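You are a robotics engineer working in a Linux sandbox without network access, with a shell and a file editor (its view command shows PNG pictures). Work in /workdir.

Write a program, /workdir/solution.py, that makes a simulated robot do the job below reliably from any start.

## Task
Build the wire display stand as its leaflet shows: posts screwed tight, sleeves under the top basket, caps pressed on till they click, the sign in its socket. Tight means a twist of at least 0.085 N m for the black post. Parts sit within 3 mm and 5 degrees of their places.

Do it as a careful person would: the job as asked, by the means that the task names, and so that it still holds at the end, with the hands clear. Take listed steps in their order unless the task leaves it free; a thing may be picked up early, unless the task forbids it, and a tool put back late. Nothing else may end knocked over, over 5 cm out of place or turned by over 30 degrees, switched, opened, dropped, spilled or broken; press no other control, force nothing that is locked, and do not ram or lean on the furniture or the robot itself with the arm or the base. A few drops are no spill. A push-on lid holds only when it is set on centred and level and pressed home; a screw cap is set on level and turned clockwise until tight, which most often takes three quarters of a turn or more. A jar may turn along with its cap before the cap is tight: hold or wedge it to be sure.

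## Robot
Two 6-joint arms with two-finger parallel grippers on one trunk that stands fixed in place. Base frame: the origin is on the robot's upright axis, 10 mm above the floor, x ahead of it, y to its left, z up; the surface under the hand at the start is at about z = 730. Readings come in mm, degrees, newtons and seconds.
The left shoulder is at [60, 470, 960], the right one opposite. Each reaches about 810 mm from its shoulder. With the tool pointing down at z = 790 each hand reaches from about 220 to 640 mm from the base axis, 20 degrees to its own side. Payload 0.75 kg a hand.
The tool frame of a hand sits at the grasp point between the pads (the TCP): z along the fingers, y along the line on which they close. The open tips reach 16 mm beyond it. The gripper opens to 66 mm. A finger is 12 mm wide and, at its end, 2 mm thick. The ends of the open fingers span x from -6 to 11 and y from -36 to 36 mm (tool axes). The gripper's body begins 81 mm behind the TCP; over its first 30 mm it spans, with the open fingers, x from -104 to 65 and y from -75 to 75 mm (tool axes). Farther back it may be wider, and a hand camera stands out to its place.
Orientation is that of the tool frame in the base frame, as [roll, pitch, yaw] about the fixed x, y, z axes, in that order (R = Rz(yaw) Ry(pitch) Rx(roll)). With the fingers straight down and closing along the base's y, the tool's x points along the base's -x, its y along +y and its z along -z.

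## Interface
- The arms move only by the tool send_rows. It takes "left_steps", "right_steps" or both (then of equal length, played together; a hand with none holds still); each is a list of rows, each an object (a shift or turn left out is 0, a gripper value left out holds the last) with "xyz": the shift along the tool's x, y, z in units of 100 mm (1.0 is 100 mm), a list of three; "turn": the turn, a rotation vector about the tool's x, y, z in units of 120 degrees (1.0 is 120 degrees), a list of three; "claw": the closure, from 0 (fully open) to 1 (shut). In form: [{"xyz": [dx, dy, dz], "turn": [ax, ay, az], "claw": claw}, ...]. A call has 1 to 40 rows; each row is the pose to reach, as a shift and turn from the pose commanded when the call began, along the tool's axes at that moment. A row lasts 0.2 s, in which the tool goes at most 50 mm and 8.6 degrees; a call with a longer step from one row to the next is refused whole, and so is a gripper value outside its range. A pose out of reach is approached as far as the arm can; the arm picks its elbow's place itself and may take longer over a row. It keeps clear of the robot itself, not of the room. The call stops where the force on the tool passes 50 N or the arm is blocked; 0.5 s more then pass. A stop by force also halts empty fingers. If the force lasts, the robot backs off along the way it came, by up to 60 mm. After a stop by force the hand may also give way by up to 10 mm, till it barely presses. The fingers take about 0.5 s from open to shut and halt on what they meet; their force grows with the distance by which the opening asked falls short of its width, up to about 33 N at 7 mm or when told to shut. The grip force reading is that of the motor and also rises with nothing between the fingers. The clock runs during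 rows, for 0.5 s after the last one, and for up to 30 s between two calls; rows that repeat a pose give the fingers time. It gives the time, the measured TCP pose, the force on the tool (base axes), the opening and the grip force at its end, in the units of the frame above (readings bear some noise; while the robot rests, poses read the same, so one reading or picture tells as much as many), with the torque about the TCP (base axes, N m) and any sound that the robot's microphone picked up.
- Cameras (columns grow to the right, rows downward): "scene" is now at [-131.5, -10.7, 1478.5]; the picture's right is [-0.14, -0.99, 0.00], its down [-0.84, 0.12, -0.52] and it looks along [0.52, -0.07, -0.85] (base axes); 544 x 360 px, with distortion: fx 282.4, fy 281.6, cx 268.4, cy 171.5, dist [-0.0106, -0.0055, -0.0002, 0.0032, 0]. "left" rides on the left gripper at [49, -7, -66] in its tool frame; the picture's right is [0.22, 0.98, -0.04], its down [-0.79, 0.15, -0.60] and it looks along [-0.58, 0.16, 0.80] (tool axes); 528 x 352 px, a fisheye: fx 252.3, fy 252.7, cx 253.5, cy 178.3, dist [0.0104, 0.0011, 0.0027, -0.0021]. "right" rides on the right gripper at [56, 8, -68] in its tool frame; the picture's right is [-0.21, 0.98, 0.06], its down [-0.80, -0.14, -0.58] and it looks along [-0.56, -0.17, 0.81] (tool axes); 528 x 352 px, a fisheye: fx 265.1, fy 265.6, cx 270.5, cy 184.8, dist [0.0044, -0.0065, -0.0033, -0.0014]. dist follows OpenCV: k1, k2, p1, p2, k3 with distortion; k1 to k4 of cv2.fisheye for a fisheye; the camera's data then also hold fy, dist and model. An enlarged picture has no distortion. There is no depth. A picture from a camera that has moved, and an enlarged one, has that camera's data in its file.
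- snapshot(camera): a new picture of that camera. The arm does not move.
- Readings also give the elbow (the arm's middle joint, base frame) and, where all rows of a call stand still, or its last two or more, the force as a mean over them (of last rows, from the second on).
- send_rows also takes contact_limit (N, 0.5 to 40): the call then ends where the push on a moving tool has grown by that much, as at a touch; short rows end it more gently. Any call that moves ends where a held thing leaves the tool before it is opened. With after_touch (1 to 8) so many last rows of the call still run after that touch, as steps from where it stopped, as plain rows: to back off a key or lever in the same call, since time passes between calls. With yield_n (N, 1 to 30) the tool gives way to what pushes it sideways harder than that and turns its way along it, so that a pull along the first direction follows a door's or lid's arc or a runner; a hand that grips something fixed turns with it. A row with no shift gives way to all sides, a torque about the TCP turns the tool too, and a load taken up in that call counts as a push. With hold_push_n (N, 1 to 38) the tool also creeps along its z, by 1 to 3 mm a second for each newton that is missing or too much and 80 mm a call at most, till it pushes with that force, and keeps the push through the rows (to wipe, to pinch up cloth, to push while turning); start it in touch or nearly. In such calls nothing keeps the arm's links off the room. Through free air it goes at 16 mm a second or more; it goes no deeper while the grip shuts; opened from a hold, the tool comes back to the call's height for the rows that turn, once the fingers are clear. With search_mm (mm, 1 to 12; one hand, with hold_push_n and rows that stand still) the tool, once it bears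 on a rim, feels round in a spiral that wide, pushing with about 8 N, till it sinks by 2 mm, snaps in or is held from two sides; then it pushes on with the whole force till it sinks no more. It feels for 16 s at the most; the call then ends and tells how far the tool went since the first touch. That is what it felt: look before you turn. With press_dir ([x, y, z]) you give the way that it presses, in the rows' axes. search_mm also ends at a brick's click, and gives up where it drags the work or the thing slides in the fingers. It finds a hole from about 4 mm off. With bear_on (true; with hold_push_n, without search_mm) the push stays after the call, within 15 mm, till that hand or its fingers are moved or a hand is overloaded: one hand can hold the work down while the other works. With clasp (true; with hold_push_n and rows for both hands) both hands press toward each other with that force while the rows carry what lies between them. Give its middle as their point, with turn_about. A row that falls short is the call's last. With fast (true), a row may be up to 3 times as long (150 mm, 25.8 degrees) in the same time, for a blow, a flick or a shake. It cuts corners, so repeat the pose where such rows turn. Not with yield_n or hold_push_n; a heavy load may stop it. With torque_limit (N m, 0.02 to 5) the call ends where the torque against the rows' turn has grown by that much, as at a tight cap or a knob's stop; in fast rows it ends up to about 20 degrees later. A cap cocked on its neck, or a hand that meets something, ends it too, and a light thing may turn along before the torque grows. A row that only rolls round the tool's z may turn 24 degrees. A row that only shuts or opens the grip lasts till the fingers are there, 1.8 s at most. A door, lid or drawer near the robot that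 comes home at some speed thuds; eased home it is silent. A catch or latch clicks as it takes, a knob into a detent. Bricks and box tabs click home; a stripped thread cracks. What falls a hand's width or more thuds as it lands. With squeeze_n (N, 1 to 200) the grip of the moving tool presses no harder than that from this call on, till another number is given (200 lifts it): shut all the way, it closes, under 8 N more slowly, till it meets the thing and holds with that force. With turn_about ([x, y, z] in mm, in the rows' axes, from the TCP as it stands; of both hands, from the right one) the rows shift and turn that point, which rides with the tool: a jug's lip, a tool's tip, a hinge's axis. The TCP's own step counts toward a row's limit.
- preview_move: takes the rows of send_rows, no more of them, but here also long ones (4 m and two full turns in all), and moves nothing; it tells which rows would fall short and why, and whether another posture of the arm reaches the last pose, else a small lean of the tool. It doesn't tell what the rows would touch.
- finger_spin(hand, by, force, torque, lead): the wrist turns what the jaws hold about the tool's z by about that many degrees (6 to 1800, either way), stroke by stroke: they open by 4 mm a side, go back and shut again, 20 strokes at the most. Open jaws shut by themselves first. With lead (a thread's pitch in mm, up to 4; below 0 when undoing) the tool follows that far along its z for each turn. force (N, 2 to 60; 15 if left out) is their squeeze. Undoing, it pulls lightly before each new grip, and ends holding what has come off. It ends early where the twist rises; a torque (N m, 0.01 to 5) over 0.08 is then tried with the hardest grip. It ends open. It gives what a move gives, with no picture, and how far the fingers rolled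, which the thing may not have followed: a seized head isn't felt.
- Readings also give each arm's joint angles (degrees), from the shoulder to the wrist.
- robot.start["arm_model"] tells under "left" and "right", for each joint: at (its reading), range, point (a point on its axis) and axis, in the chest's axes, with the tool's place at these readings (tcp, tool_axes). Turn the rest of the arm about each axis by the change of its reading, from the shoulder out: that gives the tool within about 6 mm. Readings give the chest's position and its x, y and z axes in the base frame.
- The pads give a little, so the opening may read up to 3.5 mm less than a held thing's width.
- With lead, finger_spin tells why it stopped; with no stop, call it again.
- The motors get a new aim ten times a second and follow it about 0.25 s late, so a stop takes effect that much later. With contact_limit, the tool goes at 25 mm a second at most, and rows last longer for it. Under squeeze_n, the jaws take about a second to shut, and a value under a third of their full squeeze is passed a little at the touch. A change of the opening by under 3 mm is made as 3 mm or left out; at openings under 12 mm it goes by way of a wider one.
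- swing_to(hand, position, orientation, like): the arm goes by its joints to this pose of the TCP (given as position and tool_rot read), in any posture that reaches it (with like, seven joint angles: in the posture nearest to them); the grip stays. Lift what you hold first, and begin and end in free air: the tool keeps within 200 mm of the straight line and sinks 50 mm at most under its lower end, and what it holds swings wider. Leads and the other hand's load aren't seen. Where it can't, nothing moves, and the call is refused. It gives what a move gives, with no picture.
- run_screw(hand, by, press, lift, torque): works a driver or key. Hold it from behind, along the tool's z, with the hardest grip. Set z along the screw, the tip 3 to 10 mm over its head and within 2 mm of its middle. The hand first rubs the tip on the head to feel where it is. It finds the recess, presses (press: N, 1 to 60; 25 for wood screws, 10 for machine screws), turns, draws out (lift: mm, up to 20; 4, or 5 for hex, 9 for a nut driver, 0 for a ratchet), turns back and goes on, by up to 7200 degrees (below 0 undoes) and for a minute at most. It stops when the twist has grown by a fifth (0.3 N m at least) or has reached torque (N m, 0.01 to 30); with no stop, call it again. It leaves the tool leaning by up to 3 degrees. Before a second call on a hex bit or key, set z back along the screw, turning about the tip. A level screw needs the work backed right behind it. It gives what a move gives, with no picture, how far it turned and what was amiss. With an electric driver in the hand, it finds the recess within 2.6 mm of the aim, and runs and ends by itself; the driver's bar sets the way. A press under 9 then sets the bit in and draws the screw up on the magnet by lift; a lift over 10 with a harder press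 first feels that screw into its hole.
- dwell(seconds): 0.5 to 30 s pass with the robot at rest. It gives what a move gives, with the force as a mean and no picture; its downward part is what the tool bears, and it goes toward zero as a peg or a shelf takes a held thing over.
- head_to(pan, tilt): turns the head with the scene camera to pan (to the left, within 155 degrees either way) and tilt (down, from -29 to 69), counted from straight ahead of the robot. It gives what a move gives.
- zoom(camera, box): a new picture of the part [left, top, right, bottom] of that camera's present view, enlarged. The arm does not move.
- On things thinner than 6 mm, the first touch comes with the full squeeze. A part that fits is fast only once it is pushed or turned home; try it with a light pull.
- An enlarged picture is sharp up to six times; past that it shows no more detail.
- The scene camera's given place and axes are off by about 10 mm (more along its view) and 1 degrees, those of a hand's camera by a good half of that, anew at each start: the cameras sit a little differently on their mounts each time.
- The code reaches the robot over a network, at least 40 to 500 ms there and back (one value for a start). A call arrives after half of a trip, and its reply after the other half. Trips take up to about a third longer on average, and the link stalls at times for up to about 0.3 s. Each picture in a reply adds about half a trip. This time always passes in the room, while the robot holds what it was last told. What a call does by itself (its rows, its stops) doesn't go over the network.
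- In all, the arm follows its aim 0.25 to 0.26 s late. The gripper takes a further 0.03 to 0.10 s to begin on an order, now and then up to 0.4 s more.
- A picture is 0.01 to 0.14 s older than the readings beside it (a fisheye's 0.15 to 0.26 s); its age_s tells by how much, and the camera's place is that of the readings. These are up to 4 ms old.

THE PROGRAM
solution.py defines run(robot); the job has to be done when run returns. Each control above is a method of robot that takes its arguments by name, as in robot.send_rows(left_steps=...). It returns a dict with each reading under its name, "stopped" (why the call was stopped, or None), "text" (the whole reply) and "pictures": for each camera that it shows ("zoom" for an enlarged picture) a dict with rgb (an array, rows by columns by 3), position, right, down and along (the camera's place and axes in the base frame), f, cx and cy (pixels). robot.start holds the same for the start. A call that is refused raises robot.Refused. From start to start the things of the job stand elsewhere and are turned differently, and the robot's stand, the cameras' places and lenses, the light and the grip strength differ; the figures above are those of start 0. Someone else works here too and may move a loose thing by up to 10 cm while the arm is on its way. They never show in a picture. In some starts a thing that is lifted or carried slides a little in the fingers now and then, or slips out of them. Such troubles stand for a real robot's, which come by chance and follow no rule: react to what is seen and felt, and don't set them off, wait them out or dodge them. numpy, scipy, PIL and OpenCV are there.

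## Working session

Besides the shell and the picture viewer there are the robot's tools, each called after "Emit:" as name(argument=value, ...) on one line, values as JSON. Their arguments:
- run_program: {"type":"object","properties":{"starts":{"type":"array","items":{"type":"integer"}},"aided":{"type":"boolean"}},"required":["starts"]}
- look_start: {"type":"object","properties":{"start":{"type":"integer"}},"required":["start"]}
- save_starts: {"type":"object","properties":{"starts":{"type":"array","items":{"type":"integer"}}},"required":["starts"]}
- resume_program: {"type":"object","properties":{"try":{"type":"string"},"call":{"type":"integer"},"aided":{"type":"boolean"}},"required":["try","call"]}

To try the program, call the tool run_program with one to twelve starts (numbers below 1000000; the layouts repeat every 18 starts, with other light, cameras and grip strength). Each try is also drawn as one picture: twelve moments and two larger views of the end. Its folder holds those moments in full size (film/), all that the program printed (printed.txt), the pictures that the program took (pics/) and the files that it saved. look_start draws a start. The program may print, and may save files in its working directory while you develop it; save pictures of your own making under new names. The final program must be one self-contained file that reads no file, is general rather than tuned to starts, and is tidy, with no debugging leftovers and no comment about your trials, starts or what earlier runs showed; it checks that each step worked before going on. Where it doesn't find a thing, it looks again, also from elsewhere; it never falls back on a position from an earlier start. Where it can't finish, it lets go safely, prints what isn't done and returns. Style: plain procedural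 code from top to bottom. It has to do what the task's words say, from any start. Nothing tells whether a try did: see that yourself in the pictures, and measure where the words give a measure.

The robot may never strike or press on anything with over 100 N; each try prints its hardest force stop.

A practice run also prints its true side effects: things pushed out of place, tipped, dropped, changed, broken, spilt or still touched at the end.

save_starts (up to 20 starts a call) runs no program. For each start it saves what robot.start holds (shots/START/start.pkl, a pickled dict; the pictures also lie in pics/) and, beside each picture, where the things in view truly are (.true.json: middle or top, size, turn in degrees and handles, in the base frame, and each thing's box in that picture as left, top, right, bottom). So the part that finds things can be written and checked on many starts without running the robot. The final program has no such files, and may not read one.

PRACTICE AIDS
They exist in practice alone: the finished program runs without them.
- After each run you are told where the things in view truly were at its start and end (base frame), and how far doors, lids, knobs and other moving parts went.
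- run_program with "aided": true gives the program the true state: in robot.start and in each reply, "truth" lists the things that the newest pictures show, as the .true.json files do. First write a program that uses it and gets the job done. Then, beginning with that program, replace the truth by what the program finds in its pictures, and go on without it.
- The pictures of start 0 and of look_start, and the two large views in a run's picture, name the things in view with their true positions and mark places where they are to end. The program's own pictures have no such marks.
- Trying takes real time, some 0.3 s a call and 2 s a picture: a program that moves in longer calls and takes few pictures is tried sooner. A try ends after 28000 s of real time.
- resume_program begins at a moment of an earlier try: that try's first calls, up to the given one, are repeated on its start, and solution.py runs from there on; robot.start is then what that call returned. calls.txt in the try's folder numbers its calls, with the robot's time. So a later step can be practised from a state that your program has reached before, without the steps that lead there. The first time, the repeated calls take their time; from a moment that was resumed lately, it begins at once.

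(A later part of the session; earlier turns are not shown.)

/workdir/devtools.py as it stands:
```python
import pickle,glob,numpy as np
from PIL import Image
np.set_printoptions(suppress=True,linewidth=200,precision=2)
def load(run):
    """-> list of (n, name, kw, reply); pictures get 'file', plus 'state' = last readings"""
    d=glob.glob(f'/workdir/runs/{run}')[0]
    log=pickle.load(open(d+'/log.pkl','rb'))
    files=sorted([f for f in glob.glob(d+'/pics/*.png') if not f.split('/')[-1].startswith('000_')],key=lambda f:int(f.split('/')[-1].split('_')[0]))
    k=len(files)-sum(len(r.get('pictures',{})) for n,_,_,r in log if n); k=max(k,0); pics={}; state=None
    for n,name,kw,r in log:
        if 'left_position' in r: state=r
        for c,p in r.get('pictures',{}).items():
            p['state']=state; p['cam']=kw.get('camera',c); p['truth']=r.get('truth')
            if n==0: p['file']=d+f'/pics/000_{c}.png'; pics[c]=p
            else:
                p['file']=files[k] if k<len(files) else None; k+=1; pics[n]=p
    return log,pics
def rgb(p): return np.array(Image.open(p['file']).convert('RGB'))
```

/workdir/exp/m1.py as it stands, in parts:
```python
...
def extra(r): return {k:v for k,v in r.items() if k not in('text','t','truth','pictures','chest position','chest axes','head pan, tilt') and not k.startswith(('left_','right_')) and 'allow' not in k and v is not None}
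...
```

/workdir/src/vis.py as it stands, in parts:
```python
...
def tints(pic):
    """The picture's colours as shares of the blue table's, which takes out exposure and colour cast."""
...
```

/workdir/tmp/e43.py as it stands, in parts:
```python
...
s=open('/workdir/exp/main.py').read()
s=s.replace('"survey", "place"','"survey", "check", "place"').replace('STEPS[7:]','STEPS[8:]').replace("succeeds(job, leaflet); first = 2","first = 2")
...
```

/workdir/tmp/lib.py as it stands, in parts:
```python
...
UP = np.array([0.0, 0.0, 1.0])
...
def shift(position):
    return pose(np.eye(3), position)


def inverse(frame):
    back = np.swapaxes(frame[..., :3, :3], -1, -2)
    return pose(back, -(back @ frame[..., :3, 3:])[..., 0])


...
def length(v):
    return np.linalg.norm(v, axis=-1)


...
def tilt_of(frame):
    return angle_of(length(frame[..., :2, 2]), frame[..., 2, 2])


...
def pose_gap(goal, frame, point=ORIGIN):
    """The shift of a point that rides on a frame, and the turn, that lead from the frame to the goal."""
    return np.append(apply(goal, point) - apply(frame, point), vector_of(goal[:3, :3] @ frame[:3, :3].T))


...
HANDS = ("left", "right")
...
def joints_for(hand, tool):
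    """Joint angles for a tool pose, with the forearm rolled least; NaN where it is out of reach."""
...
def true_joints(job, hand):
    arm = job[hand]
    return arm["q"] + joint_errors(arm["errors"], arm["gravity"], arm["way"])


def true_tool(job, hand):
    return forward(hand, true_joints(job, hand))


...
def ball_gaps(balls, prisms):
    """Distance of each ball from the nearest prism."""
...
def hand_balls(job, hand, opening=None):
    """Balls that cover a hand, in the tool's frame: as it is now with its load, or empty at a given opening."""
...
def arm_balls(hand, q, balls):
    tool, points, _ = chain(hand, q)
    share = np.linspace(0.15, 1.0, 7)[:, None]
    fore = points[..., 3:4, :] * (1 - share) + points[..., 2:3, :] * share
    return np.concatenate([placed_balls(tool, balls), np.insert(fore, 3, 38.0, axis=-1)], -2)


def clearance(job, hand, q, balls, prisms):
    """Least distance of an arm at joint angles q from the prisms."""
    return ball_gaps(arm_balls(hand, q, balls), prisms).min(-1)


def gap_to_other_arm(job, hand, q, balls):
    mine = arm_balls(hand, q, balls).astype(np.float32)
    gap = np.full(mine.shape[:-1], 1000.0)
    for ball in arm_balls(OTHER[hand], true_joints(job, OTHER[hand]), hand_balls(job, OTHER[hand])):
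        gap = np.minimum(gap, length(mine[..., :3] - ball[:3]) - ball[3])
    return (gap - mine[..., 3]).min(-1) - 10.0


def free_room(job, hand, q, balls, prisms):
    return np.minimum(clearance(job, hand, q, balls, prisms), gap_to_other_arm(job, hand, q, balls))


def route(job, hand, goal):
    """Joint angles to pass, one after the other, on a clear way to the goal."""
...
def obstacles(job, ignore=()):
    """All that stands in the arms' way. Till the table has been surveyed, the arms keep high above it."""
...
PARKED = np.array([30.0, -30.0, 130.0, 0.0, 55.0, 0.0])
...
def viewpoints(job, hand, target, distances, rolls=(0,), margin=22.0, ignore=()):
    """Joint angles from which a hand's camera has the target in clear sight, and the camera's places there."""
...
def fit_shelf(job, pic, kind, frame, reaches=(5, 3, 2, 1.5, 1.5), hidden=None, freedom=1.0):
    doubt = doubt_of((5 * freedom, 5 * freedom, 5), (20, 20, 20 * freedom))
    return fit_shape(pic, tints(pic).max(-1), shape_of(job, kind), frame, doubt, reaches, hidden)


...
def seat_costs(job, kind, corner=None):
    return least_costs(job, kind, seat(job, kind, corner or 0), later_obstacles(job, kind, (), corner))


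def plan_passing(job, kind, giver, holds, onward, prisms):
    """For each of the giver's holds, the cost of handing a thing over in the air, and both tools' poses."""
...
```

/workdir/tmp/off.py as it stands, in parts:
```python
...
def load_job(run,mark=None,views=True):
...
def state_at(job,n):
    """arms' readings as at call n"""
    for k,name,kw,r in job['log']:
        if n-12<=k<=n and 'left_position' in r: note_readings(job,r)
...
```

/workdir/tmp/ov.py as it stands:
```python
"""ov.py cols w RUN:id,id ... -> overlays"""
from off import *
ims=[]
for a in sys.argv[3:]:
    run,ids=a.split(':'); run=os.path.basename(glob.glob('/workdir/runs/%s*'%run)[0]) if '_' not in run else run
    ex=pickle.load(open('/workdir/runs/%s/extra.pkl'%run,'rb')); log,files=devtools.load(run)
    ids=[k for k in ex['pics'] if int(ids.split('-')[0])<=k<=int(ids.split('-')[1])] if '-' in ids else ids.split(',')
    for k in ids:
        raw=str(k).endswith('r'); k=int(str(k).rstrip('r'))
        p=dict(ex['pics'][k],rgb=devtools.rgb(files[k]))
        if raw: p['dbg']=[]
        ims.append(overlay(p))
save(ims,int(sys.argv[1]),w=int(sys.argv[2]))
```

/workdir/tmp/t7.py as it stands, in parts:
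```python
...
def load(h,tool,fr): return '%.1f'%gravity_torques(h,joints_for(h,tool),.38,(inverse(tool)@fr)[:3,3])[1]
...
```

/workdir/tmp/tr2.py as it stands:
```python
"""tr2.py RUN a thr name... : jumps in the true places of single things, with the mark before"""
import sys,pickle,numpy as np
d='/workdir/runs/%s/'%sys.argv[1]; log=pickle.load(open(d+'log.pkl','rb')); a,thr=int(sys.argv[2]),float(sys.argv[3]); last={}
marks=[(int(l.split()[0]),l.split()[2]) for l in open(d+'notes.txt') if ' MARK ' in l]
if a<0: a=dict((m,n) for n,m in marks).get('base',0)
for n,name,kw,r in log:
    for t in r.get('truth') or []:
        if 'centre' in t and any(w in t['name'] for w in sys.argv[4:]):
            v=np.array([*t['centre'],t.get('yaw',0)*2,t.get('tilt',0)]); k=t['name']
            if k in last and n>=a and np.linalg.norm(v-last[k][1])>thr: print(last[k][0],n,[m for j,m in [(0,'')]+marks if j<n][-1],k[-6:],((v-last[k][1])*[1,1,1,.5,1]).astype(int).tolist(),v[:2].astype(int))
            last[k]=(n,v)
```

View /workdir/tmp/s.png

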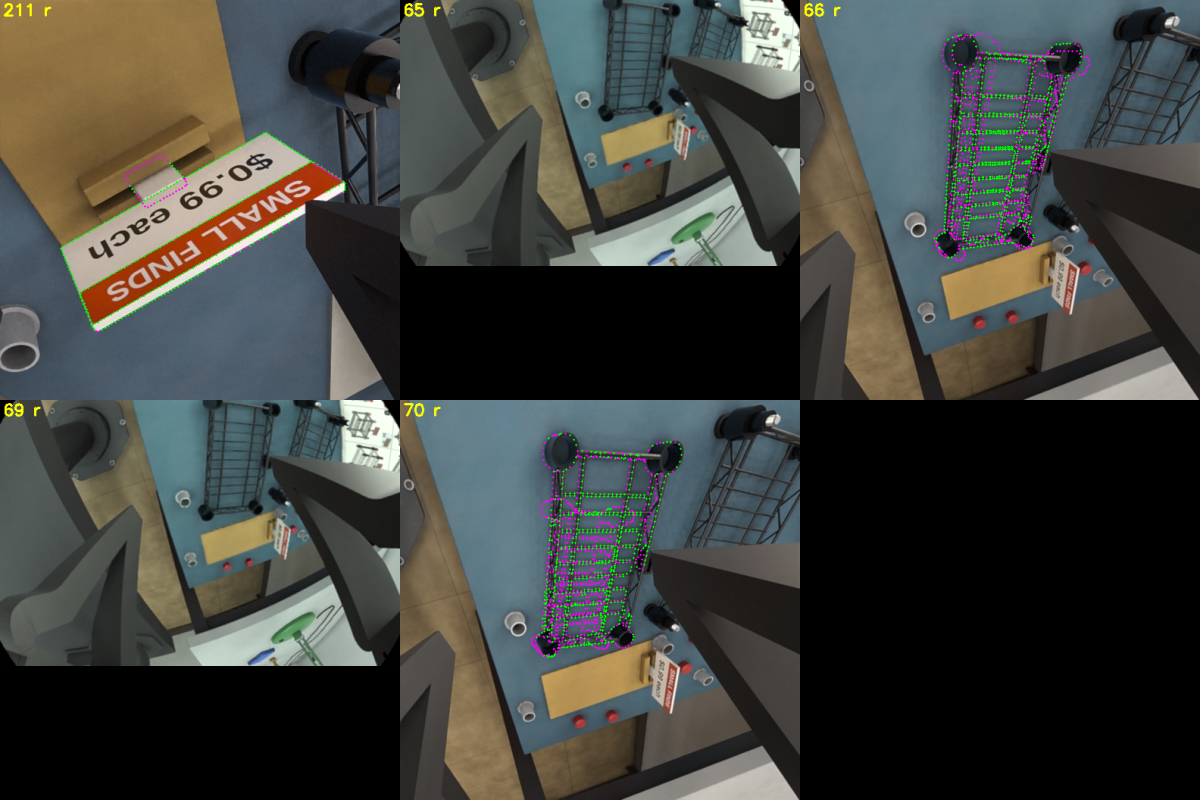

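```bash
cd /workdir && grep -v '  fit' runs/044_start115/notes.txt | awk '$1>=750 && $1<=935' | cut -c1-130; cd tmp; python tr2.py 044_start115 740 2 base | head; echo; grep -v '  fit' ../runs/044_start114/notes.txt | awk '$1>=1240' | grep -v 'probe\|shelf\|MARK' | cut -c1-130;  echo; grep -v '  fit' ../runs/044_start116/notes.txt | awk '$1>=1430' | grep -v 'shelf\|MARK' | cut -c1-110
```

```text
759 probe sleeve 0 [-1.59  0.43 12.43] [-2.34  0.23  9.81] [-1.1 -1.9 16.9]
765 probe sleeve 1 [-1.84  0.58  9.85] [-3.05  0.58  8.71] [ 0.9  1.  17.2]
772 probe sleeve 2 [-1.3  -1.1   9.69] [-2.41 -1.36  8.13] [ 1.5  2.9 19.8]
781 probe sleeve 3 [-1.49 -0.41  9.62] [-2.61 -0.4   9.15] [ 2.6  4.7 20. ]
789 probe sleeve 4 [-2.86 -0.77  9.6 ] [-4.1  -1.48  8.04] [ 0.4  1.  19.9]
797 probe sleeve 5 [-1.82 -0.85  8.49] [-2.68 -1.05  7.27] [ 2.7  5.  22.6]
804 probe sleeve 6 [-3.8   0.16  7.31] [-4.03  0.11  3.94] [ 4.8 10.9 24.5]
813 probe sleeve 7 [-2.24 -1.16  5.02] [-3.32 -1.12  3.75] [-4.  -5.1 18. ]
827 probe sleeve 8 [-0.35 -0.52  5.63] [-1.32  0.24  4.72] [-7.8 -9.3 17. ]
836 probe sleeve 9 [-2.83  0.29  5.5 ] [-4.14  1.    4.33] [-5.5 -6.1 17.3]
845 probe sleeve 10 [-0.64 -1.86  5.24] [-2.06 -1.11  4.11] [-5.  -6.4 18.3]
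852 probe sleeve 11 [-1.23  0.14  5.6 ] [-2.31  0.43  4.65] [-4.2 -3.5 19.8]
858 probe sleeve 12 [-2.88 -0.92  5.18] [-3.79 -0.68  4.51] [-5.2 -6.3 19.4]
866 probe sleeve 13 [ 0.15 -1.47  5.32] [-0.48 -0.86  4.45] [-5.4 -4.1 19.3]
879 probe sleeve 14 [-2.13  0.14  5.12] [-4.54  1.21  3.91] [-7.2 -8.6 16.3]
886 probe sleeve 15 [-1.17 -1.52  4.77] [-2.36 -1.34  3.67] [-5.3 -7.4 17. ]
887 TROUBLE fit_part > insert <run_path>.Trouble: the sleeve does not go onto its seat
893 TROUBLE recover > draw_back > park > travel > swing <run_path>.Trouble: the left arm was stopped on its way: stopped (left han
910 shelf base 0.75 [ 4.22  1.89  0.27  0.31 -0.12  2.38]
915 shelf basket 0.65 [ 0.26 -0.85  0.24 -0.37  0.18 -0.45]
929 fetch sleeve 3 right 0.27 8.51
892 893 has-sleeve3 d base [4, 2, 1, 2, 1] [409  43]

1251 close in sign [-0.02 -0.31 -0.06]
1252 grip right sign 2.60 [ 0.28 -0.   -0.13]
1282 seen [-0.16  0.7  -6.86] [-0.52  0.18 -0.17]
1283 down [ 0.33 -0.47  0.91] [12.2 14.8  0.5]
1285 witness [-0.19  0.56  0.6 ]
1290 placed sign [0.95 0.58 4.77]
1298 second look sign True [0.53 0.74 4.42]
1298 TROUBLE fit_part <run_path>.Trouble: the sign has not come onto its seat
1312 identify sign [0.91] [485.15  48.61 886.07] 5.02
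1316 fetch sign 0 right 5.06 36.62
1328 close in sign [-0.18  0.58  1.37]
1329 grip right sign 2.60 [ 1.18 -0.   -0.79]
1457 seen [-0.78 -1.57 -3.39] [-0.1   0.01  0.04]
1458 down [-1.22 -2.22  1.22] [ 4.2  4.2 10.8]
1460 witness [-0.69 -0.06  0.08]
1465 placed sign [ 3.16 -1.13  3.6 ]
1473 second look sign True [1.67 0.51 4.39]
1473 TROUBLE fit_part <run_path>.Trouble: the sign has not come onto its seat
1487 identify sign [0.91] [487.1   49.49 886.77] 3.35
1491 fetch sign 0 left 4.59 35.95
1502 close in sign [-0.4  -0.48  0.57]
1503 grip left sign 2.60 [ 0.82  0.   -0.12]
1527 seen [ 0.03  0.84 -3.16] [ 0.22  0.36 -0.03]
1528 down [0.01 0.73 0.22] [15.2 -9.3  1.8]
1530 witness [0.04 0.71 0.43]
1535 placed sign [2.06 1.1  2.13]

1440 probe sign 3 [0.77 1.87 2.69] [-0.27  2.01  0.81] [-3.8 -4.3  6.4]
1454 probe sign 4 [-0.8   0.09  4.52] [-1.16  1.35  0.78] [ 0.2 -0.4  7.4]
1468 probe sign 5 [ 0.85 -0.33  1.52] [-0.59  1.52  0.79] [-10.5  -9.7   3.3]
1481 probe sign 6 [0.03 0.49 2.86] [-0.98  1.94  0.81] [-7.9 -7.4  3.8]
1496 probe sign 7 [-0.64 -0.34  3.58] [-1.51  0.94  0.48] [-10.6  -9.3   2.8]
1505 probe sign 8 [0.76 0.41 2.73] [-0.15  1.38  1.  ] [-9.5 -8.7  4.8]
1522 probe sign 9 [-0.99 -1.04  2.9 ] [-2.74  1.27  0.77] [-8.1 -7.3  2.4]
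1539 probe sign 10 [-0.64  0.76  0.61] [-0.75  0.85  0.42] [5.3 3.4 9.5]
1556 probe sign 11 [0.33 0.91 1.22] [0.02 1.69 0.56] [-8.1 -9.   4. ]
1573 probe sign 12 [-1.91 -0.3   4.85] [-3.09  0.92  0.52] [4.7 3.4 9.5]
1590 probe sign 13 [0.98 0.26 3.14] [0.59 0.87 0.63] [-9.5 -8.4  2.9]
1606 probe sign 14 [-0.98  1.    5.01] [-0.88  1.06  1.02] [-9.7 -9.   1.5]
1616 probe sign 15 [-0.14 -0.95  2.36] [-1.23  0.49  1.42] [ 6.6  4.2 12.5]
1617 TROUBLE fit_part > insert <run_path>.Trouble: the sign does not go onto its seat
1659 probe sign 0 [-1.28  0.54  1.68] [-1.27  1.36  1.52] [ 6.7  4.6 14. ]
1676 probe sign 1 [-0.    0.03  1.4 ] [-1.9   1.68  1.47] [ 6.2  4.5 11. ]
1692 probe sign 2 [0.02 0.06 4.12] [-1.    1.42  1.98] [-5.7 -5.6  4.4]
1708 probe sign 3 [0.29 0.42 5.14] [-0.34  2.98 -5.5 ] [-5.9 -4.7 -1. ]
1711 seen [ 0.98  3.8  -6.53] [-0.83 -0.23  0.48]
1712 down [ 1.41  3.27 -2.14] [14.8 11.8  0.8]
1714 witness [ 1.25  7.06 -3.27]
1715 TROUBLE fit_part > insert <run_path>.Trouble: the sign has gone down beside its socket
1752 probe sign 0 [ 0.11 -0.36  3.75] [-1.12  1.21  0.13] [2.8 1.6 5.7]
1767 probe sign 1 [ 0.16 -0.3   2.75] [-0.59 -0.26 -5.76] [-9.6 -7.5 -2.6]
1770 seen [-0.48  0.35 -6.01] [-0.25  0.28  0.99]
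1771 down [0.53 0.05 1.18] [13.9 11.7  1.4]
1773 witness [-0.44  1.14  0.53]
1778 placed sign [ 1.34 -0.58  2.53]
```

```bash
cd /workdir/tmp && awk '$1>=730 && $1<=760' ../runs/044_start115/notes.txt | cut -c1-110; cat > r1.py <<'E'
from off import *
job=load_job('044_start115','has-sleeve3',False)
for n in (757,759,886,892,893):
    state_at(job,n); l=[x for x in job['log'] if x[0]==n][0]
    print(n,l[1],[k for k in l[2] if 'steps' in k] or l[2].get('hand'),[true_tool(job,h)[:3,3].round() for h in HANDS],[(round(float(clearance(job,h,true_joints(job,h),hand_balls(job,h,job[h]['width']),obstacles(job)))),round(float(gap_to_other_arm(job,h,true_joints(job,h),hand_balls(job,h))))) for h in HANDS],true_joints(job,'left').round(),tilt_of(true_tool(job,'left')).round())
print([k for k in job['ex']['pics'] if 745<k<762])
E
python r1.py; python ov.py 4 330 044_start115:748-757 044_start116:1668-1676
```

```text
735   fit 735 sleeve 0.95 223 [ 0.7  -0.31  0.06] [0.12 0.32 0.35]
738   fit 738 sleeve 0.90 225 [ 0.03 -0.01  0.02] [-0.02  0.04  0.26]
739 close in sleeve [ 0.15 -0.11  0.75]
740 grip right sleeve 18.80 [ 0.11 -0.   -0.74]
741 MARK has-sleeve3
743   fit 743 sleeve 0.92 147 [ 0.06 -0.49  0.02] [ 0.24 -0.48 -0.38]
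752   fit 751 sleeve 1.00 109 [-0.73  1.3   0.01] [-0.77 -0.62  0.77]
752   fit 751 base 0.86 359 [ 0.08 -0.12  0.01] [-0.2   0.59 -0.09]
752   fit 752 sleeve 0.00 0 [ 0. -0. -0.] [0. 0. 0.]
752   fit 752 base 0.68 86 [-0.08  0.09 -0.03] [-0.5  -0.35 -1.35]
756   fit 755 sleeve 0.99 123 [-0.26  0.33  0.06] [-0.22 -0.17  0.38]
756   fit 755 base 0.81 375 [-0.03  0.02  0.02] [ 0.05 -0.05  0.63]
756   fit 756 sleeve 0.74 35 [ 0.17  0.3  -0.03] [-0.39  0.28 -1.42]
756   fit 756 base 0.68 87 [-0.11  0.06 -0.03] [-0.13 -0.79 -1.07]
759 probe sleeve 0 [-1.59  0.43 12.43] [-2.34  0.23  9.81] [-1.1 -1.9 16.9]
757 send_rows ['right_steps'] [array([358.,   5., 954.]), array([328., -38., 982.])] [(40, -17), (25, -17)] [ 39.  37.  74.  63.  75. -46.] 120.0
759 send_rows ['right_steps'] [array([359.,   7., 946.]), array([329., -38., 975.])] [(36, -17), (18, -17)] [ 39.  38.  74.  62.  75. -47.] 121.0
886 send_rows ['right_steps'] [array([357.,   6., 941.]), array([327., -38., 969.])] [(33, -20), (12, -20)] [ 39.  38.  74.  62.  75. -46.] 121.0
892 send_rows ['left_steps'] [array([350.,  20., 942.]), array([327., -40., 974.])] [(43, -20), (18, -20)] [ 40.  38.  72.  56.  80. -38.] 126.0
893 swing_to left [array([377.,  60., 897.]), array([332., -42., 964.])] [(0, 17), (8, 17)] [ 36.  37.  77.  47.  74. -41.] 135.0
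[751, 752, 755, 756]
```

View /workdir/tmp/s.png

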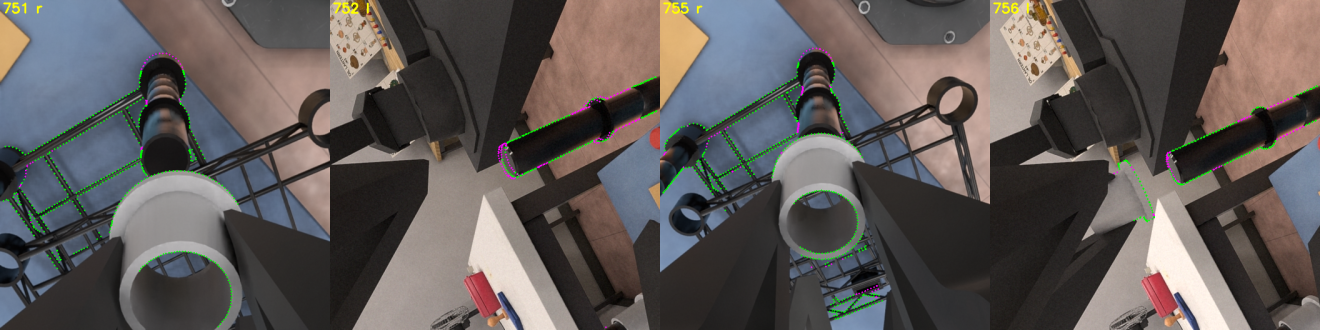

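```bash
cd /workdir/tmp && awk '$1>=1677 && $1<=1714' ../runs/044_start116/notes.txt | cut -c1-100; python ov.py 4 330 044_start116:1697-1714; cat ../runs/04[34]_start*/notes.txt | grep 'probe' | python -c "
import sys,re,numpy as np
D={}
for l in sys.stdin:
    k=l.split()[2]; v=[float(x) for x in re.findall(r'-?\d+\.?\d*(?:e-?\d+)?',l)]; D.setdefault(k,[]).append(v[1:8])
for k,v in D.items():
    v=np.array(v); ok=v[:,6]<-2.6; print(k,len(v),ok.sum(),np.bincount(v[ok,0].astype(int)))
"
```

```text
1680   fit 1679 sign 0.71 311 [0.83 0.23 0.05] [-0.2   1.15 -0.38]
1680   fit 1679 basket 0.84 341 [ 0.05 -0.03 -0.02] [-0.06  0.2  -0.09]
1680   fit 1680 sign 0.65 84 [-0.68  0.16 -0.05] [-1.89 -2.71  0.44]
1680   fit 1680 basket 0.86 762 [ 0.2  -0.07  0.12] [1.49 0.41 1.46]
1684   fit 1683 sign 0.76 332 [ 0.05  0.08 -0.04] [-0.08  0.12 -0.27]
1684   fit 1683 basket 0.85 352 [ 0.04 -0.02 -0.01] [-0.23  0.03 -0.05]
1684   fit 1684 sign 0.79 115 [-0.84  0.31 -0.14] [-2.07 -3.47  0.6 ]
1684   fit 1684 basket 0.86 757 [ 0.17 -0.07  0.13] [1.49 0.32 1.58]
1692 probe sign 2 [0.02 0.06 4.12] [-1.    1.42  1.98] [-5.7 -5.6  4.4]
1696   fit 1695 sign 0.85 190 [ 0.13  0.04 -0.11] [-0.04  0.14  0.01]
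1696   fit 1695 basket 0.84 354 [ 0.05 -0.02 -0.01] [-0.09  0.18  0.04]
1696   fit 1696 sign 0.59 77 [-0.46  0.43 -0.01] [-1.86 -2.03  0.88]
1696   fit 1696 basket 0.86 760 [ 0.16 -0.08  0.13] [1.76 0.43 1.69]
1700   fit 1699 sign 0.75 323 [-0.03  0.23  0.06] [-0.22  0.04 -0.5 ]
1700   fit 1699 basket 0.78 364 [ 0.03 -0.06 -0.03] [ 0.13  0.22 -0.17]
1700   fit 1700 sign 0.59 93 [-0.45  0.41  0.01] [-1.54 -1.45  1.09]
1700   fit 1700 basket 0.86 762 [ 0.16 -0.1   0.13] [1.82 0.26 1.53]
1708 probe sign 3 [0.29 0.42 5.14] [-0.34  2.98 -5.5 ] [-5.9 -4.7 -1. ]
1711   fit 1710 sign 0.85 186 [ 0.06 -0.03 -0.09] [0.04 0.07 0.08]
1711   fit 1710 basket 0.72 381 [-0.01 -0.08 -0.01] [ 0.16 -0.65  0.21]
1711   fit 1711 sign 0.66 134 [-0.35  0.36 -0.14] [-2.7  -2.52  0.43]
1711   fit 1711 basket 0.86 741 [ 0.11 -0.11  0.16] [ 1.76 -0.86  1.58]
1711 seen [ 0.98  3.8  -6.53] [-0.83 -0.23  0.48]
1712 down [ 1.41  3.27 -2.14] [14.8 11.8  0.8]
1714   fit 1714 sign 0.62 156 [-0.31  0.29 -0.53] [-1.65 -3.89 -0.23]
1714   fit 1714 basket 0.86 725 [ 0.   -0.15  0.11] [ 1.8  -0.83  1.49]
1714 witness [ 1.25  7.06 -3.27]
post 127 92 [69 14  5  0  4]
sleeve 121 86 [72  9  4  0  0  1]
basket 41 40 [39  1]
cap 94 69 [56  8  4  1]
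sign 46 18 [14  2  0  1  0  0  0  1]
```

View /workdir/tmp/s.png

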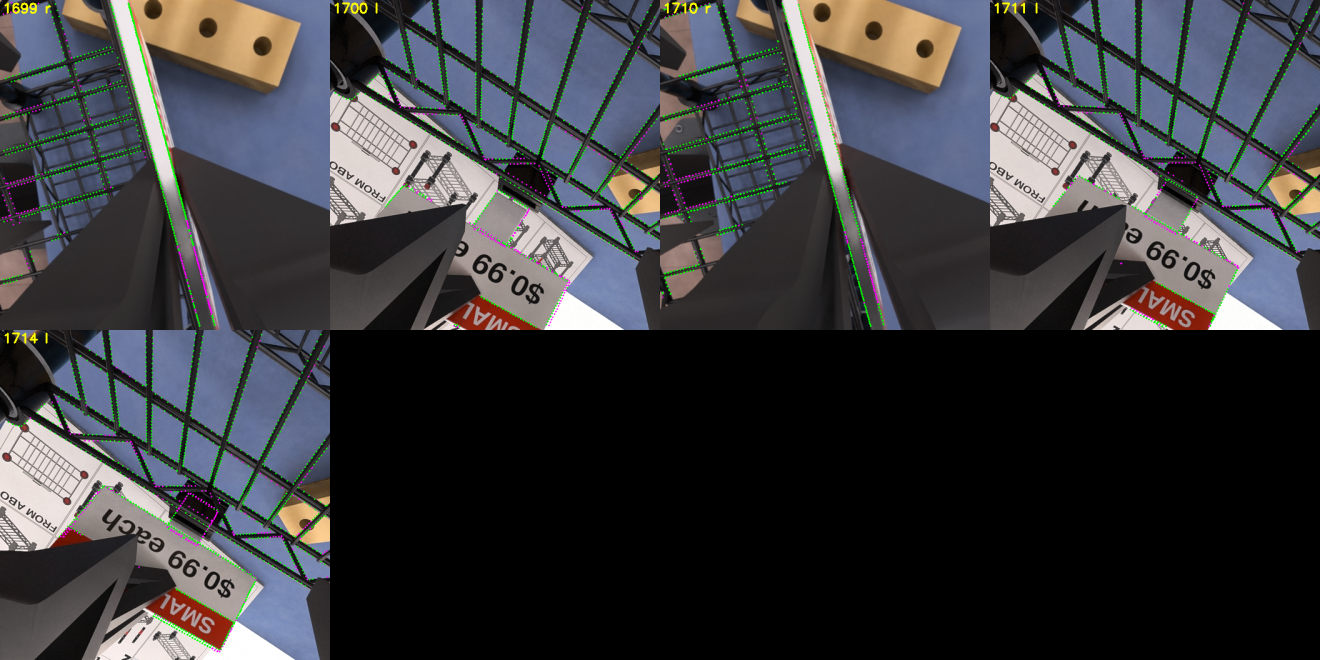

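```bash
cd /workdir && sed -n 1,125p src/vis.py | grep -v '^$' | sed -n '22,200p'; cd tmp; cat > r1.py <<'E'
from off import *
job=load_job('044_start105','park',False); p=job['pic'](211); T=tints(p)
for xy in ((150,400),(420,240),(100,100),(300,450),(330,205)): print(p['rgb'][xy[1],xy[0]],T[xy[1],xy[0]],np.log(T[xy[1],xy[0]])@[1,-1.5,.5])
E
python r1.py
```

```text
    angle = bent = np.maximum(np.hypot(x, y), 1e-9)
    for _ in range(6):
        angle = bent / np.polyval(np.append(pic["dist"][::-1], 1.0), np.minimum(angle, 1.45) ** 2)
    return np.stack([np.sin(angle) * x / bent, np.sin(angle) * y / bent, np.cos(angle)], -1)
def pixels_of(pic, points):
    return project(pic, apply(inverse(pic["pose"]), points))
def sample(image, pixels, outside=None):
    """The image's values at these pixels; beyond its border, the given value or else the nearest one."""
    flat = np.asarray(pixels, np.float32).reshape(-1, 2)
    padded = np.zeros((-(-max(len(flat), 1) // 1000) * 1000, 2), np.float32)
    padded[:len(flat)] = flat
    out = cv2.remap(image, padded.reshape(-1, 1000, 2), None, cv2.INTER_LINEAR, borderValue=outside or 0,
                    borderMode=cv2.BORDER_REPLICATE if outside is None else cv2.BORDER_CONSTANT)
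    return out.reshape((-1,) + image.shape[2:])[:len(flat)].reshape(np.shape(pixels)[:-1] + image.shape[2:])
def disc(radius):
    return cv2.getStructuringElement(cv2.MORPH_ELLIPSE, (2 * int(radius) + 1,) * 2)
def hidden_pixels(pic, mount):
    """Mask of the hand's own fingers and of the fisheye's dark corners."""
    mask = np.zeros(pic["rgb"].shape[:2], np.uint8)
    if pic.get("model") == "fisheye":
        mask = cv2.circle(mask + 255, (int(pic["cx"]), int(pic["cy"])), 262, 0, -1)
    for side in (1, -1):
        for first, last in zip(FINGER_SECTIONS, FINGER_SECTIONS[1:]):
            points = [[x, side * (pic["width"] / 2 + y), z] for z, least, most, *ys in np.linspace(first, last, 6)
                      for x in np.linspace(least, most, 4) for y in ys]
            pixels = np.round(project(pic, apply(inverse(mount), points))).astype(np.int32)
            cv2.fillConvexPoly(mask, cv2.convexHull(pixels), 255)
    return cv2.dilate(mask, disc(1 + pic["f"] / 150))
def locate_camera(job, pic):
    arm = job[pic["hand"]]
    pic["tool"] = forward(pic["hand"], pic["q"] + joint_errors(arm["errors"], pic["gravity"], pic["way"]))
    pic["pose"] = pic["tool"] @ arm["mount"]
    pic["hidden"] = hidden_pixels(pic, arm["mount"])
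    for ball in placed_balls(inverse(pic["pose"]), pic["other arm"]):
        if ball[2] > 1.5 * ball[3]:
            pixels = project(pic, ball[:3] + 1.15 * ball[3] * unit(grid(*[(-1, 0, 1)] * 3)))
            cv2.fillConvexPoly(pic["hidden"], cv2.convexHull(np.round(pixels).astype(np.int32)), 255)
    return pic
def take_picture(job, hand, points=None, least=45):
    """A picture from a hand's camera: the whole view, or enlarged round the given points."""
    arm = job[hand]
    rest(job)
    if points is None:
        pic = job["robot"].snapshot(camera=hand)["pictures"][hand]
    else:
        size = np.array(arm["lens"]["rgb"].shape[1::-1])
        pixels = project(arm["lens"], apply(inverse(true_tool(job, hand) @ arm["mount"]), np.reshape(points, (-1, 3))))
        pixels = np.clip(pixels, 0, size)
        half = np.clip(np.ptp(pixels, axis=0).max() / 2 + 12, least, 140)
        middle = np.clip((pixels.min(0) + pixels.max(0)) / 2, half + np.array([30, 0]), size - half - [30, 0])
        pic = job["robot"].zoom(camera=hand, box=[int(v) for v in (*(middle - half), *(middle + half))])["pictures"]["zoom"]
    pic["n"] = job["robot"].n  #dev
    other = OTHER[hand]
    pic["other arm"] = arm_balls(other, true_joints(job, other), hand_balls(job, other, job[other]["width"]))
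    return locate_camera(job, dict(pic, hand=hand, **{key: arm[key] for key in ("q", "way", "gravity", "width")}))
def tints(pic):
    """The picture's colours as shares of the blue table's, which takes out exposure and colour cast."""
    if "tints" not in pic:
        colours = cv2.GaussianBlur(pic["rgb"].astype(np.float32), (0, 0), 0.6) + 2
        some = colours[::4, ::4][pic["hidden"][::4, ::4] == 0]
        blue = some[(some[:, 2] > 1.14 * some[:, 0]) & (some[:, 2] > 0.9 * some[:, 1]) & (some[:, 2] > 62)]
        if len(blue) < 0.03 * len(some):
            blue = np.percentile(some, 85, axis=0, keepdims=True) * [0.45, 0.6, 0.8]
        pic["tints"] = colours / np.percentile(blue, 60, axis=0).astype(np.float32)
    return pic["tints"]
# ---------------------------------------------------------------- fitting shapes made of round rods to pictures
def moved(frame, rods):
    return np.hstack([apply(frame, rods[:, :3]), apply(frame, rods[:, 3:6]), rods[:, 6:]])
def circle_axes(rods):
    axis = unit(rods[:, 3:6] - rods[:, :3])
    across = unit(np.cross(axis, rods[:, :3] + [1e-4, 2e-4, 0.0]))
    return axis, across, np.cross(axis, across)
def silhouette(pic, shape, frame, fine=1):
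    """Mask of the pixels that a shape covers at this pose in the camera's frame."""
[158  52   4] [2.02 0.57 0.06] 0.10573145747184753
[174  51   6] [2.24 0.57 0.08] 0.38304924964904785
[142 113  66] [1.84 1.24 0.64] 0.058954641222953796
[ 82  97 112] [1.08 1.07 1.07] 0.005707498639822006
[106  97  89] [1.62 1.26 1.02] 0.14119077660143375
```

```bash
cd /workdir/tmp; cat > r1.py <<'E'
from off import *
ex=pickle.load(open('../runs/044_start106/extra.pkl','rb'))
for n,p in ex['pics'].items():
    if 59<n<103 and p.get('dbg'): print(n,p['q'].round(),round(p['f']),[(round(g.mean(),2),int(g.sum())) for px,g,s in p['dbg']])
job=load_job('022_start16',None,False)
for kind in ('basket','base'):
  for m in (45,35,22):
    job['surveyed']=False; job['corner']=shift([290.,-200,0]); job['fixtures']=[]; job['left']['q']=PARKED
    q,c=viewpoints(job,'right',job[kind]['pose'][:3,3],(250,290,340,390),np.arange(-120,121,40),m); q=q[abs(q[:,3])<70]; print(kind,m,len(q))
E
python r1.py; grep -h ' cal right' ../runs/04[34]_start*/notes.txt | cut -c1-20 | tr '\n' ';'
```

```text
66 [ 68.  31.  58. -19.  84. 150.] 378 [(0.35, 323), (0.67, 582)]
70 [ 68.  31.  58. -19.  85. 150.] 378 [(0.21, 151), (0.67, 568)]
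74 [ 68.  31.  58. -19.  85. 150.] 378 [(0.21, 151), (0.68, 574)]
78 [ 68.  31.  58. -19.  85. 150.] 378 [(0.15, 78), (0.67, 570)]
82 [ 68.  31.  58. -19.  85. 150.] 378 [(0.16, 84), (0.67, 569)]
86 [ 68.  31.  58. -19.  85. 150.] 378 [(0.16, 85), (0.67, 575)]
90 [ 68.  31.  58. -19.  85. 150.] 378 [(0.22, 150), (0.67, 571)]
94 [ 68.  31.  58. -19.  85. 150.] 378 [(0.17, 90), (0.67, 578)]
98 [ 68.  31.  58. -19.  85. 150.] 378 [(0.14, 74), (0.67, 581)]
102 [ 68.  31.  58. -19.  85. 150.] 378 [(0.15, 78), (0.67, 571)]
basket 45 40
basket 35 52
basket 22 159
base 45 0
base 35 3
base 22 43
102 cal right 10 16 ;101 cal right 10 19 ;105 cal right 10 13 ;99 cal right 10 18 [;104 cal right 10 13 ;134 cal right 10 15 ;105 cal right 10 16 ;97 cal right 10 17 [;96 cal right 10 19 [;100 cal right 10 16 ;134 cal right 13 19 ;99 cal right 10 16 [;105 cal right 11 16 ;103 cal right 11 15 ;102 cal right 10 17 ;103 cal right 10 16 ;102 cal right 20 0 n;211 cal right 20 0 n;323 cal right 20 0 n;434 cal right 20 0 n;544 cal right 20 0 n;659 cal right 20 0 n;107 cal right 12 14 ;100 cal right 10 15 ;103 cal right 10 17 ;103 cal right 10 18 ;96 cal right 10 19 [;108 cal right 13 19 ;101 cal right 10 16 ;
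```

```bash
cd /workdir/tmp; cat > r1.py <<'E'
from off import *
R=[];W=[]
for d in sorted(glob.glob('../runs/04[34]_start*'))[int(sys.argv[1])::2]:
    run=d.split('/')[-1]
    if run.endswith('106'): continue
    job=load_job(run,'cal',False); r=[]
    for n,p in list(job['ex']['pics'].items()):
        if n<=job['n'] and not p.get('model') and n%3==0:
            pic=job['pic'](n)
            for kind in ('base','basket'):
                f=inverse(pic['pose'])@job[kind]['pose']; a=fit_shelf(job,pic,kind,f)
                if a['count']>250:
                    r.append(a['share'])
                    b=fit_shelf(job,pic,kind,f@shift([17.8,0,0]))
                    if length(pose_gap(b['pose'],f)[:3])>6: W.append(b['share'])
    R+=r
print(np.histogram(R,np.arange(.3,1.01,.05))[0],np.histogram(W,np.arange(.3,1.01,.05))[0])
E
python r1.py 0 & python r1.py 1; wait; grep -v '  fit' ../runs/044_start108/notes.txt | awk '$1>=140 && $1<=1010' | grep -v 'probe\|stroke\|seen\|close in\|screwed\|placed\|MARK [ho]' | cut -c1-120
```

```text
[ 0  0  0  0  1  0  0  0  2  9 26 23 62 25] [ 2  0  2  7 18 43 47 17  8  3  0  1  0  0]
[ 0  0  0  1  1  0  0  4  7 12 38 40 40 17] [ 0  4  5 13 29 46 43 15  2  2  0  0  0  0]
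148 identify sleeve [0.94 0.45 0.2  0.16 0.18 0.23 0.22 0.29 0.19 0.18 0.18 0.27 0.25 0.18] [659.38 -78.5  731.25] 0.10
158 identify sleeve [0.96 0.38 0.15 0.28 0.32 0.29 0.22 0.14 0.23 0.21 0.21 0.25 0.2  0.1 ] [ 655.67 -165.61  731.78] 0.
158 MARK check
158 MARK place
171 grip left basket 3.20 [-0.89  0.   -0.37]
186 MARK park
186 move cap [ 373.09 -106.2   732.06]
197 grip left cap 20.20 [-0.11  0.   -0.5 ]
211 move cap [ 386.56 -175.32  732.12]
223 grip right cap 20.20 [ 0.57 -0.   -0.34]
251 grip right sign 2.80 [-1.07 -0.   -1.09]
254 board [-41.94  -2.2   -0.  ] [-42.55  -2.74   0.  ]
254 move sleeve [659.75 -79.33 730.75]
265 grip right sleeve 19.20 [ 0.56 -0.   -0.54]
295 grip right sign 2.80 [0.67 0.   1.05]
298 board [42.55  2.74  0.  ] [40.71  2.82  0.  ]
298 MARK uncover
298 move cap [318.78  29.12 732.08]
308 grip right cap 19.80 [-0.2  -0.   -0.71]
321 move cap [493.03 -76.02 732.06]
331 TROUBLE slide_base > move_parts > relay > take > take_hold > close_in <run_path>.Trouble: the cap is not where it wa
338 shelf base 0.77 [-0.81  0.91 -0.72  0.01  0.05  0.06]
343 shelf basket 0.71 [ 2.15 -1.54 -0.17  0.08 -0.13  0.01]
354 identify cap [ 0.02 -0.02  0.    0.    0.    0.    0.    0.    0.    0.    0.    0.    0.    0.  ] [493.58 -75.33 73
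407 found sign [0.75, 0.22, 0.19, 0.17, 0.17] [0.88 0.77 0.03 0.1  0.23 0.  ]
407 found post [0.8, 0.67, 0.56, 0.36, 0.32, 0.32, 0.48, 0.26, 0.21, 0.19, 0.19] [0.64 0.71 0.63 0.66 0.59 0.64 0.64 0.4
407 found sleeve [0.87, 0.78, 0.68, 0.63, 0.3, 0.3] [0.83 0.84 0.75 0.74 0.51 0.89 0.75 0.89 0.   0.  ]
407 found cap [0.98, 0.97, 0.95, 0.87, 0.35, 0.25, 0.22] [0.99 0.82 0.73 0.98 0.72 0.73 0.84 0.44 0.19 0.24]
407 fixture moved (array([ 55.1 , 109.68]), 4.0) [ 9.5  -0.87  0.    0.    0.   -0.55]
407 fixture moved (array([ 32.26, 109.1 ]), 33.0) [ 5.62 -1.95  0.    0.    0.   -3.58]
418 identify cap [0.95 0.68 0.48 0.3  0.37 0.35 0.35 0.36 0.37 0.42 0.55 0.37 0.44 0.5 ] [522.93 -11.82 730.71] 0.33
418 move cap [522.94 -12.48 730.09]
433 grip left cap 20.00 [ 0.27 -0.   -0.49]
436 TROUBLE slide_base > move_parts > relay > put > come_above > travel > route <run_path>.Trouble: the left arm finds n
447 shelf base 0.70 [-0.94  1.13 -0.31  0.03 -0.13  0.06]
452 shelf basket 0.72 [ 0.83  0.13 -0.73  0.   -0.94  0.02]
467 walk left 9.43 2 [-139.28   37.9     0.      0.      0.     44.24] 5.91
477 grip left base 14.80 [-0.13  0.   -1.41]
481 dragged left 14.80
487 shelf base 0.75 [ 2.23  5.37 -0.17 -0.22  0.5   3.86]
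492 shelf basket 0.64 [-4.83  0.35  0.62 -0.34  0.33  4.08]
493 slid [-4.7  -7.71 -0.31 -0.02 -0.09 -4.34] 241.31 [ 4.83 -0.33 -0.78  0.3  -0.38 -4.07]
493 walk left 5.05 2 [-50.98 -80.22   0.     0.    -0.   -33.59] 24.03
504 grip left base 14.80 [-1.52  0.    0.83]
508 dragged left 14.80
515 shelf base 0.76 [-0.31  1.77  0.22 -0.55  0.23  0.43]
520 shelf basket 0.68 [-0.14 -0.62  0.35 -0.01 -0.03 -2.99]
521 slid [ 1.03 -3.64 -0.25 -0.01 -0.01 -0.31] 77.29 [ 0.13  0.65 -0.36  0.06  0.02  2.99]
521 walk right 1.98 1 [-32.68 -44.87   0.    -0.     0.    -9.6 ] 12.00
534 grip right base 14.80 [-0.21 -0.   -0.37]
535 dragged right 15.00
543 shelf base 0.77 [-0.59 -0.85 -2.12 -0.48  0.45  0.06]
548 shelf basket 0.71 [ 0.76 -0.92  0.79 -0.09 -0.02 -1.35]
549 slid [-1.72  0.11 -0.36  0.1   0.04  0.1 ] 2.96 [-0.73  0.92 -0.76  0.13  0.02  1.35]
549 MARK base
549 lay out sleeve 1 inf inf
549 MARK layout
549 fetch post 0 left 1.72 32.00
560 grip left post 14.50 [0.79 0.   1.19]
632 stop stopped in row 28 (right hand): the torque grew by the amount asked; the commanded pose is now the measured one
644 stop stopped in row 3 (right hand): the torque grew by the amount asked; the commanded pose is now the measured one
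652 MARK post0
652 fetch post 3 left 0.47 16.00
667 grip left post 14.20 [-1.21  0.   -1.07]
734 stop stopped in row 28 (right hand): the torque grew by the amount asked; the commanded pose is now the measured one
743 MARK post3
743 fetch post 1 left 0.21 8.00
755 grip left post 14.20 [-0.53  0.   -1.21]
822 stop stopped in row 28 (left hand): the torque grew by the amount asked; the commanded pose is now the measured one
831 MARK post1
831 fetch post 2 left 0.16 8.00
840 grip left post 14.20 [ 0.55 -0.   -0.13]
909 stop stopped in row 29 (left hand): the torque grew by the amount asked; the commanded pose is now the measured one
916 MARK post2
916 fetch sleeve 0 right 6.24 24.05
931 grip right sleeve 19.50 [ 0.16 -0.    0.23]
959 down [-0.69  0.37 30.92] [-0.5  0.9  3.7]
964 MARK sleeve0
964 fetch sleeve 3 right 2.58 16.00
979 grip right sleeve 19.00 [ 1.02 -0.    0.54]
1004 down [-0.22 -0.08 33.23] [ 8.  13.8  0.6]
1009 MARK sleeve3
1009 fetch sleeve 1 left inf 59.95
1009 TROUBLE fit_part > fetch > relay <run_path>.Trouble: no hand can move the sleeve as it has to
```

```bash
cd /workdir/tmp; cat > r1.py <<'E'
from off import *
job=load_job('044_start109','has-sign0',False); h='right'; th=job[h]['load']
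cost,giving,taking=plan_passing(job,'sign',h,th['held'][None],seat_costs(job,'sign'),obstacles(job))[0]
g=joints_for(h,giving); s=true_joints(job,h); print(s.round(),g.round(),giving[:3,3],true_tool(job,h)[:3,3])
B=arm_balls(h,s,hand_balls(job,h)); G=ball_gaps(B,obstacles(job)); print(G.min(),B[G.argmin()],G.argmin(),len(G),free_room(job,h,g,hand_balls(job,h),obstacles(job)))
t=time.time()
try: print(route(job,h,g))
except Trouble as e: print(e)
print(time.time()-t)
for z in (5,10,20,40,60,90,120): 
    q=joints_for(h,shift(z*UP)@true_tool(job,h)); print(z,free_room(job,h,q,hand_balls(job,h),obstacles(job)),length((q-s)*[9,9,7,3,4.5,2.5])/12)
job=load_job('044_start108','uncover',False); state_at(job,436); h='left'; s=true_joints(job,h)
for z in (0,5,10,20,40,60,90,120): 
    q=joints_for(h,shift(z*UP)@true_tool(job,h)); print(z,free_room(job,h,q,hand_balls(job,h),obstacles(job)),length((q-s)*[9,9,7,3,4.5,2.5])/12)
E
python r1.py
```

```text
[ 32.  50.  47.   2.  73. -38.] [65. 36. 61. -5. 76. 36.] [303.24  19.19 930.6 ] [ 561.91 -141.    868.04]
45.984314 [ 551.33 -182.32  806.72    5.84] 73 82 28.857967376708984
the right arm finds no clear way
25.1477267742157
5 50.14628601074219 0.46967881903306413
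10 51.298789978027344 0.953506568047095
20 54.61670684814453 1.9696285170734038
40 59.522544860839844 4.248859568118862
60 59.538299560546875 7.007752309554057
90 30.8128662109375 12.977248417011792
120 nan nan
0 11.763654708862305 3.3860973112609966e-14
5 11.82728099822998 0.404935041070753
10 13.080097198486328 0.8029293340619508
20 19.045684814453125 1.5806637519597466
40 35.18046188354492 3.0824345852064545
60 53.515785217285156 4.555169832576505
90 82.4310531616211 6.860736427125196
120 111.90384674072266 9.633224228828857
```

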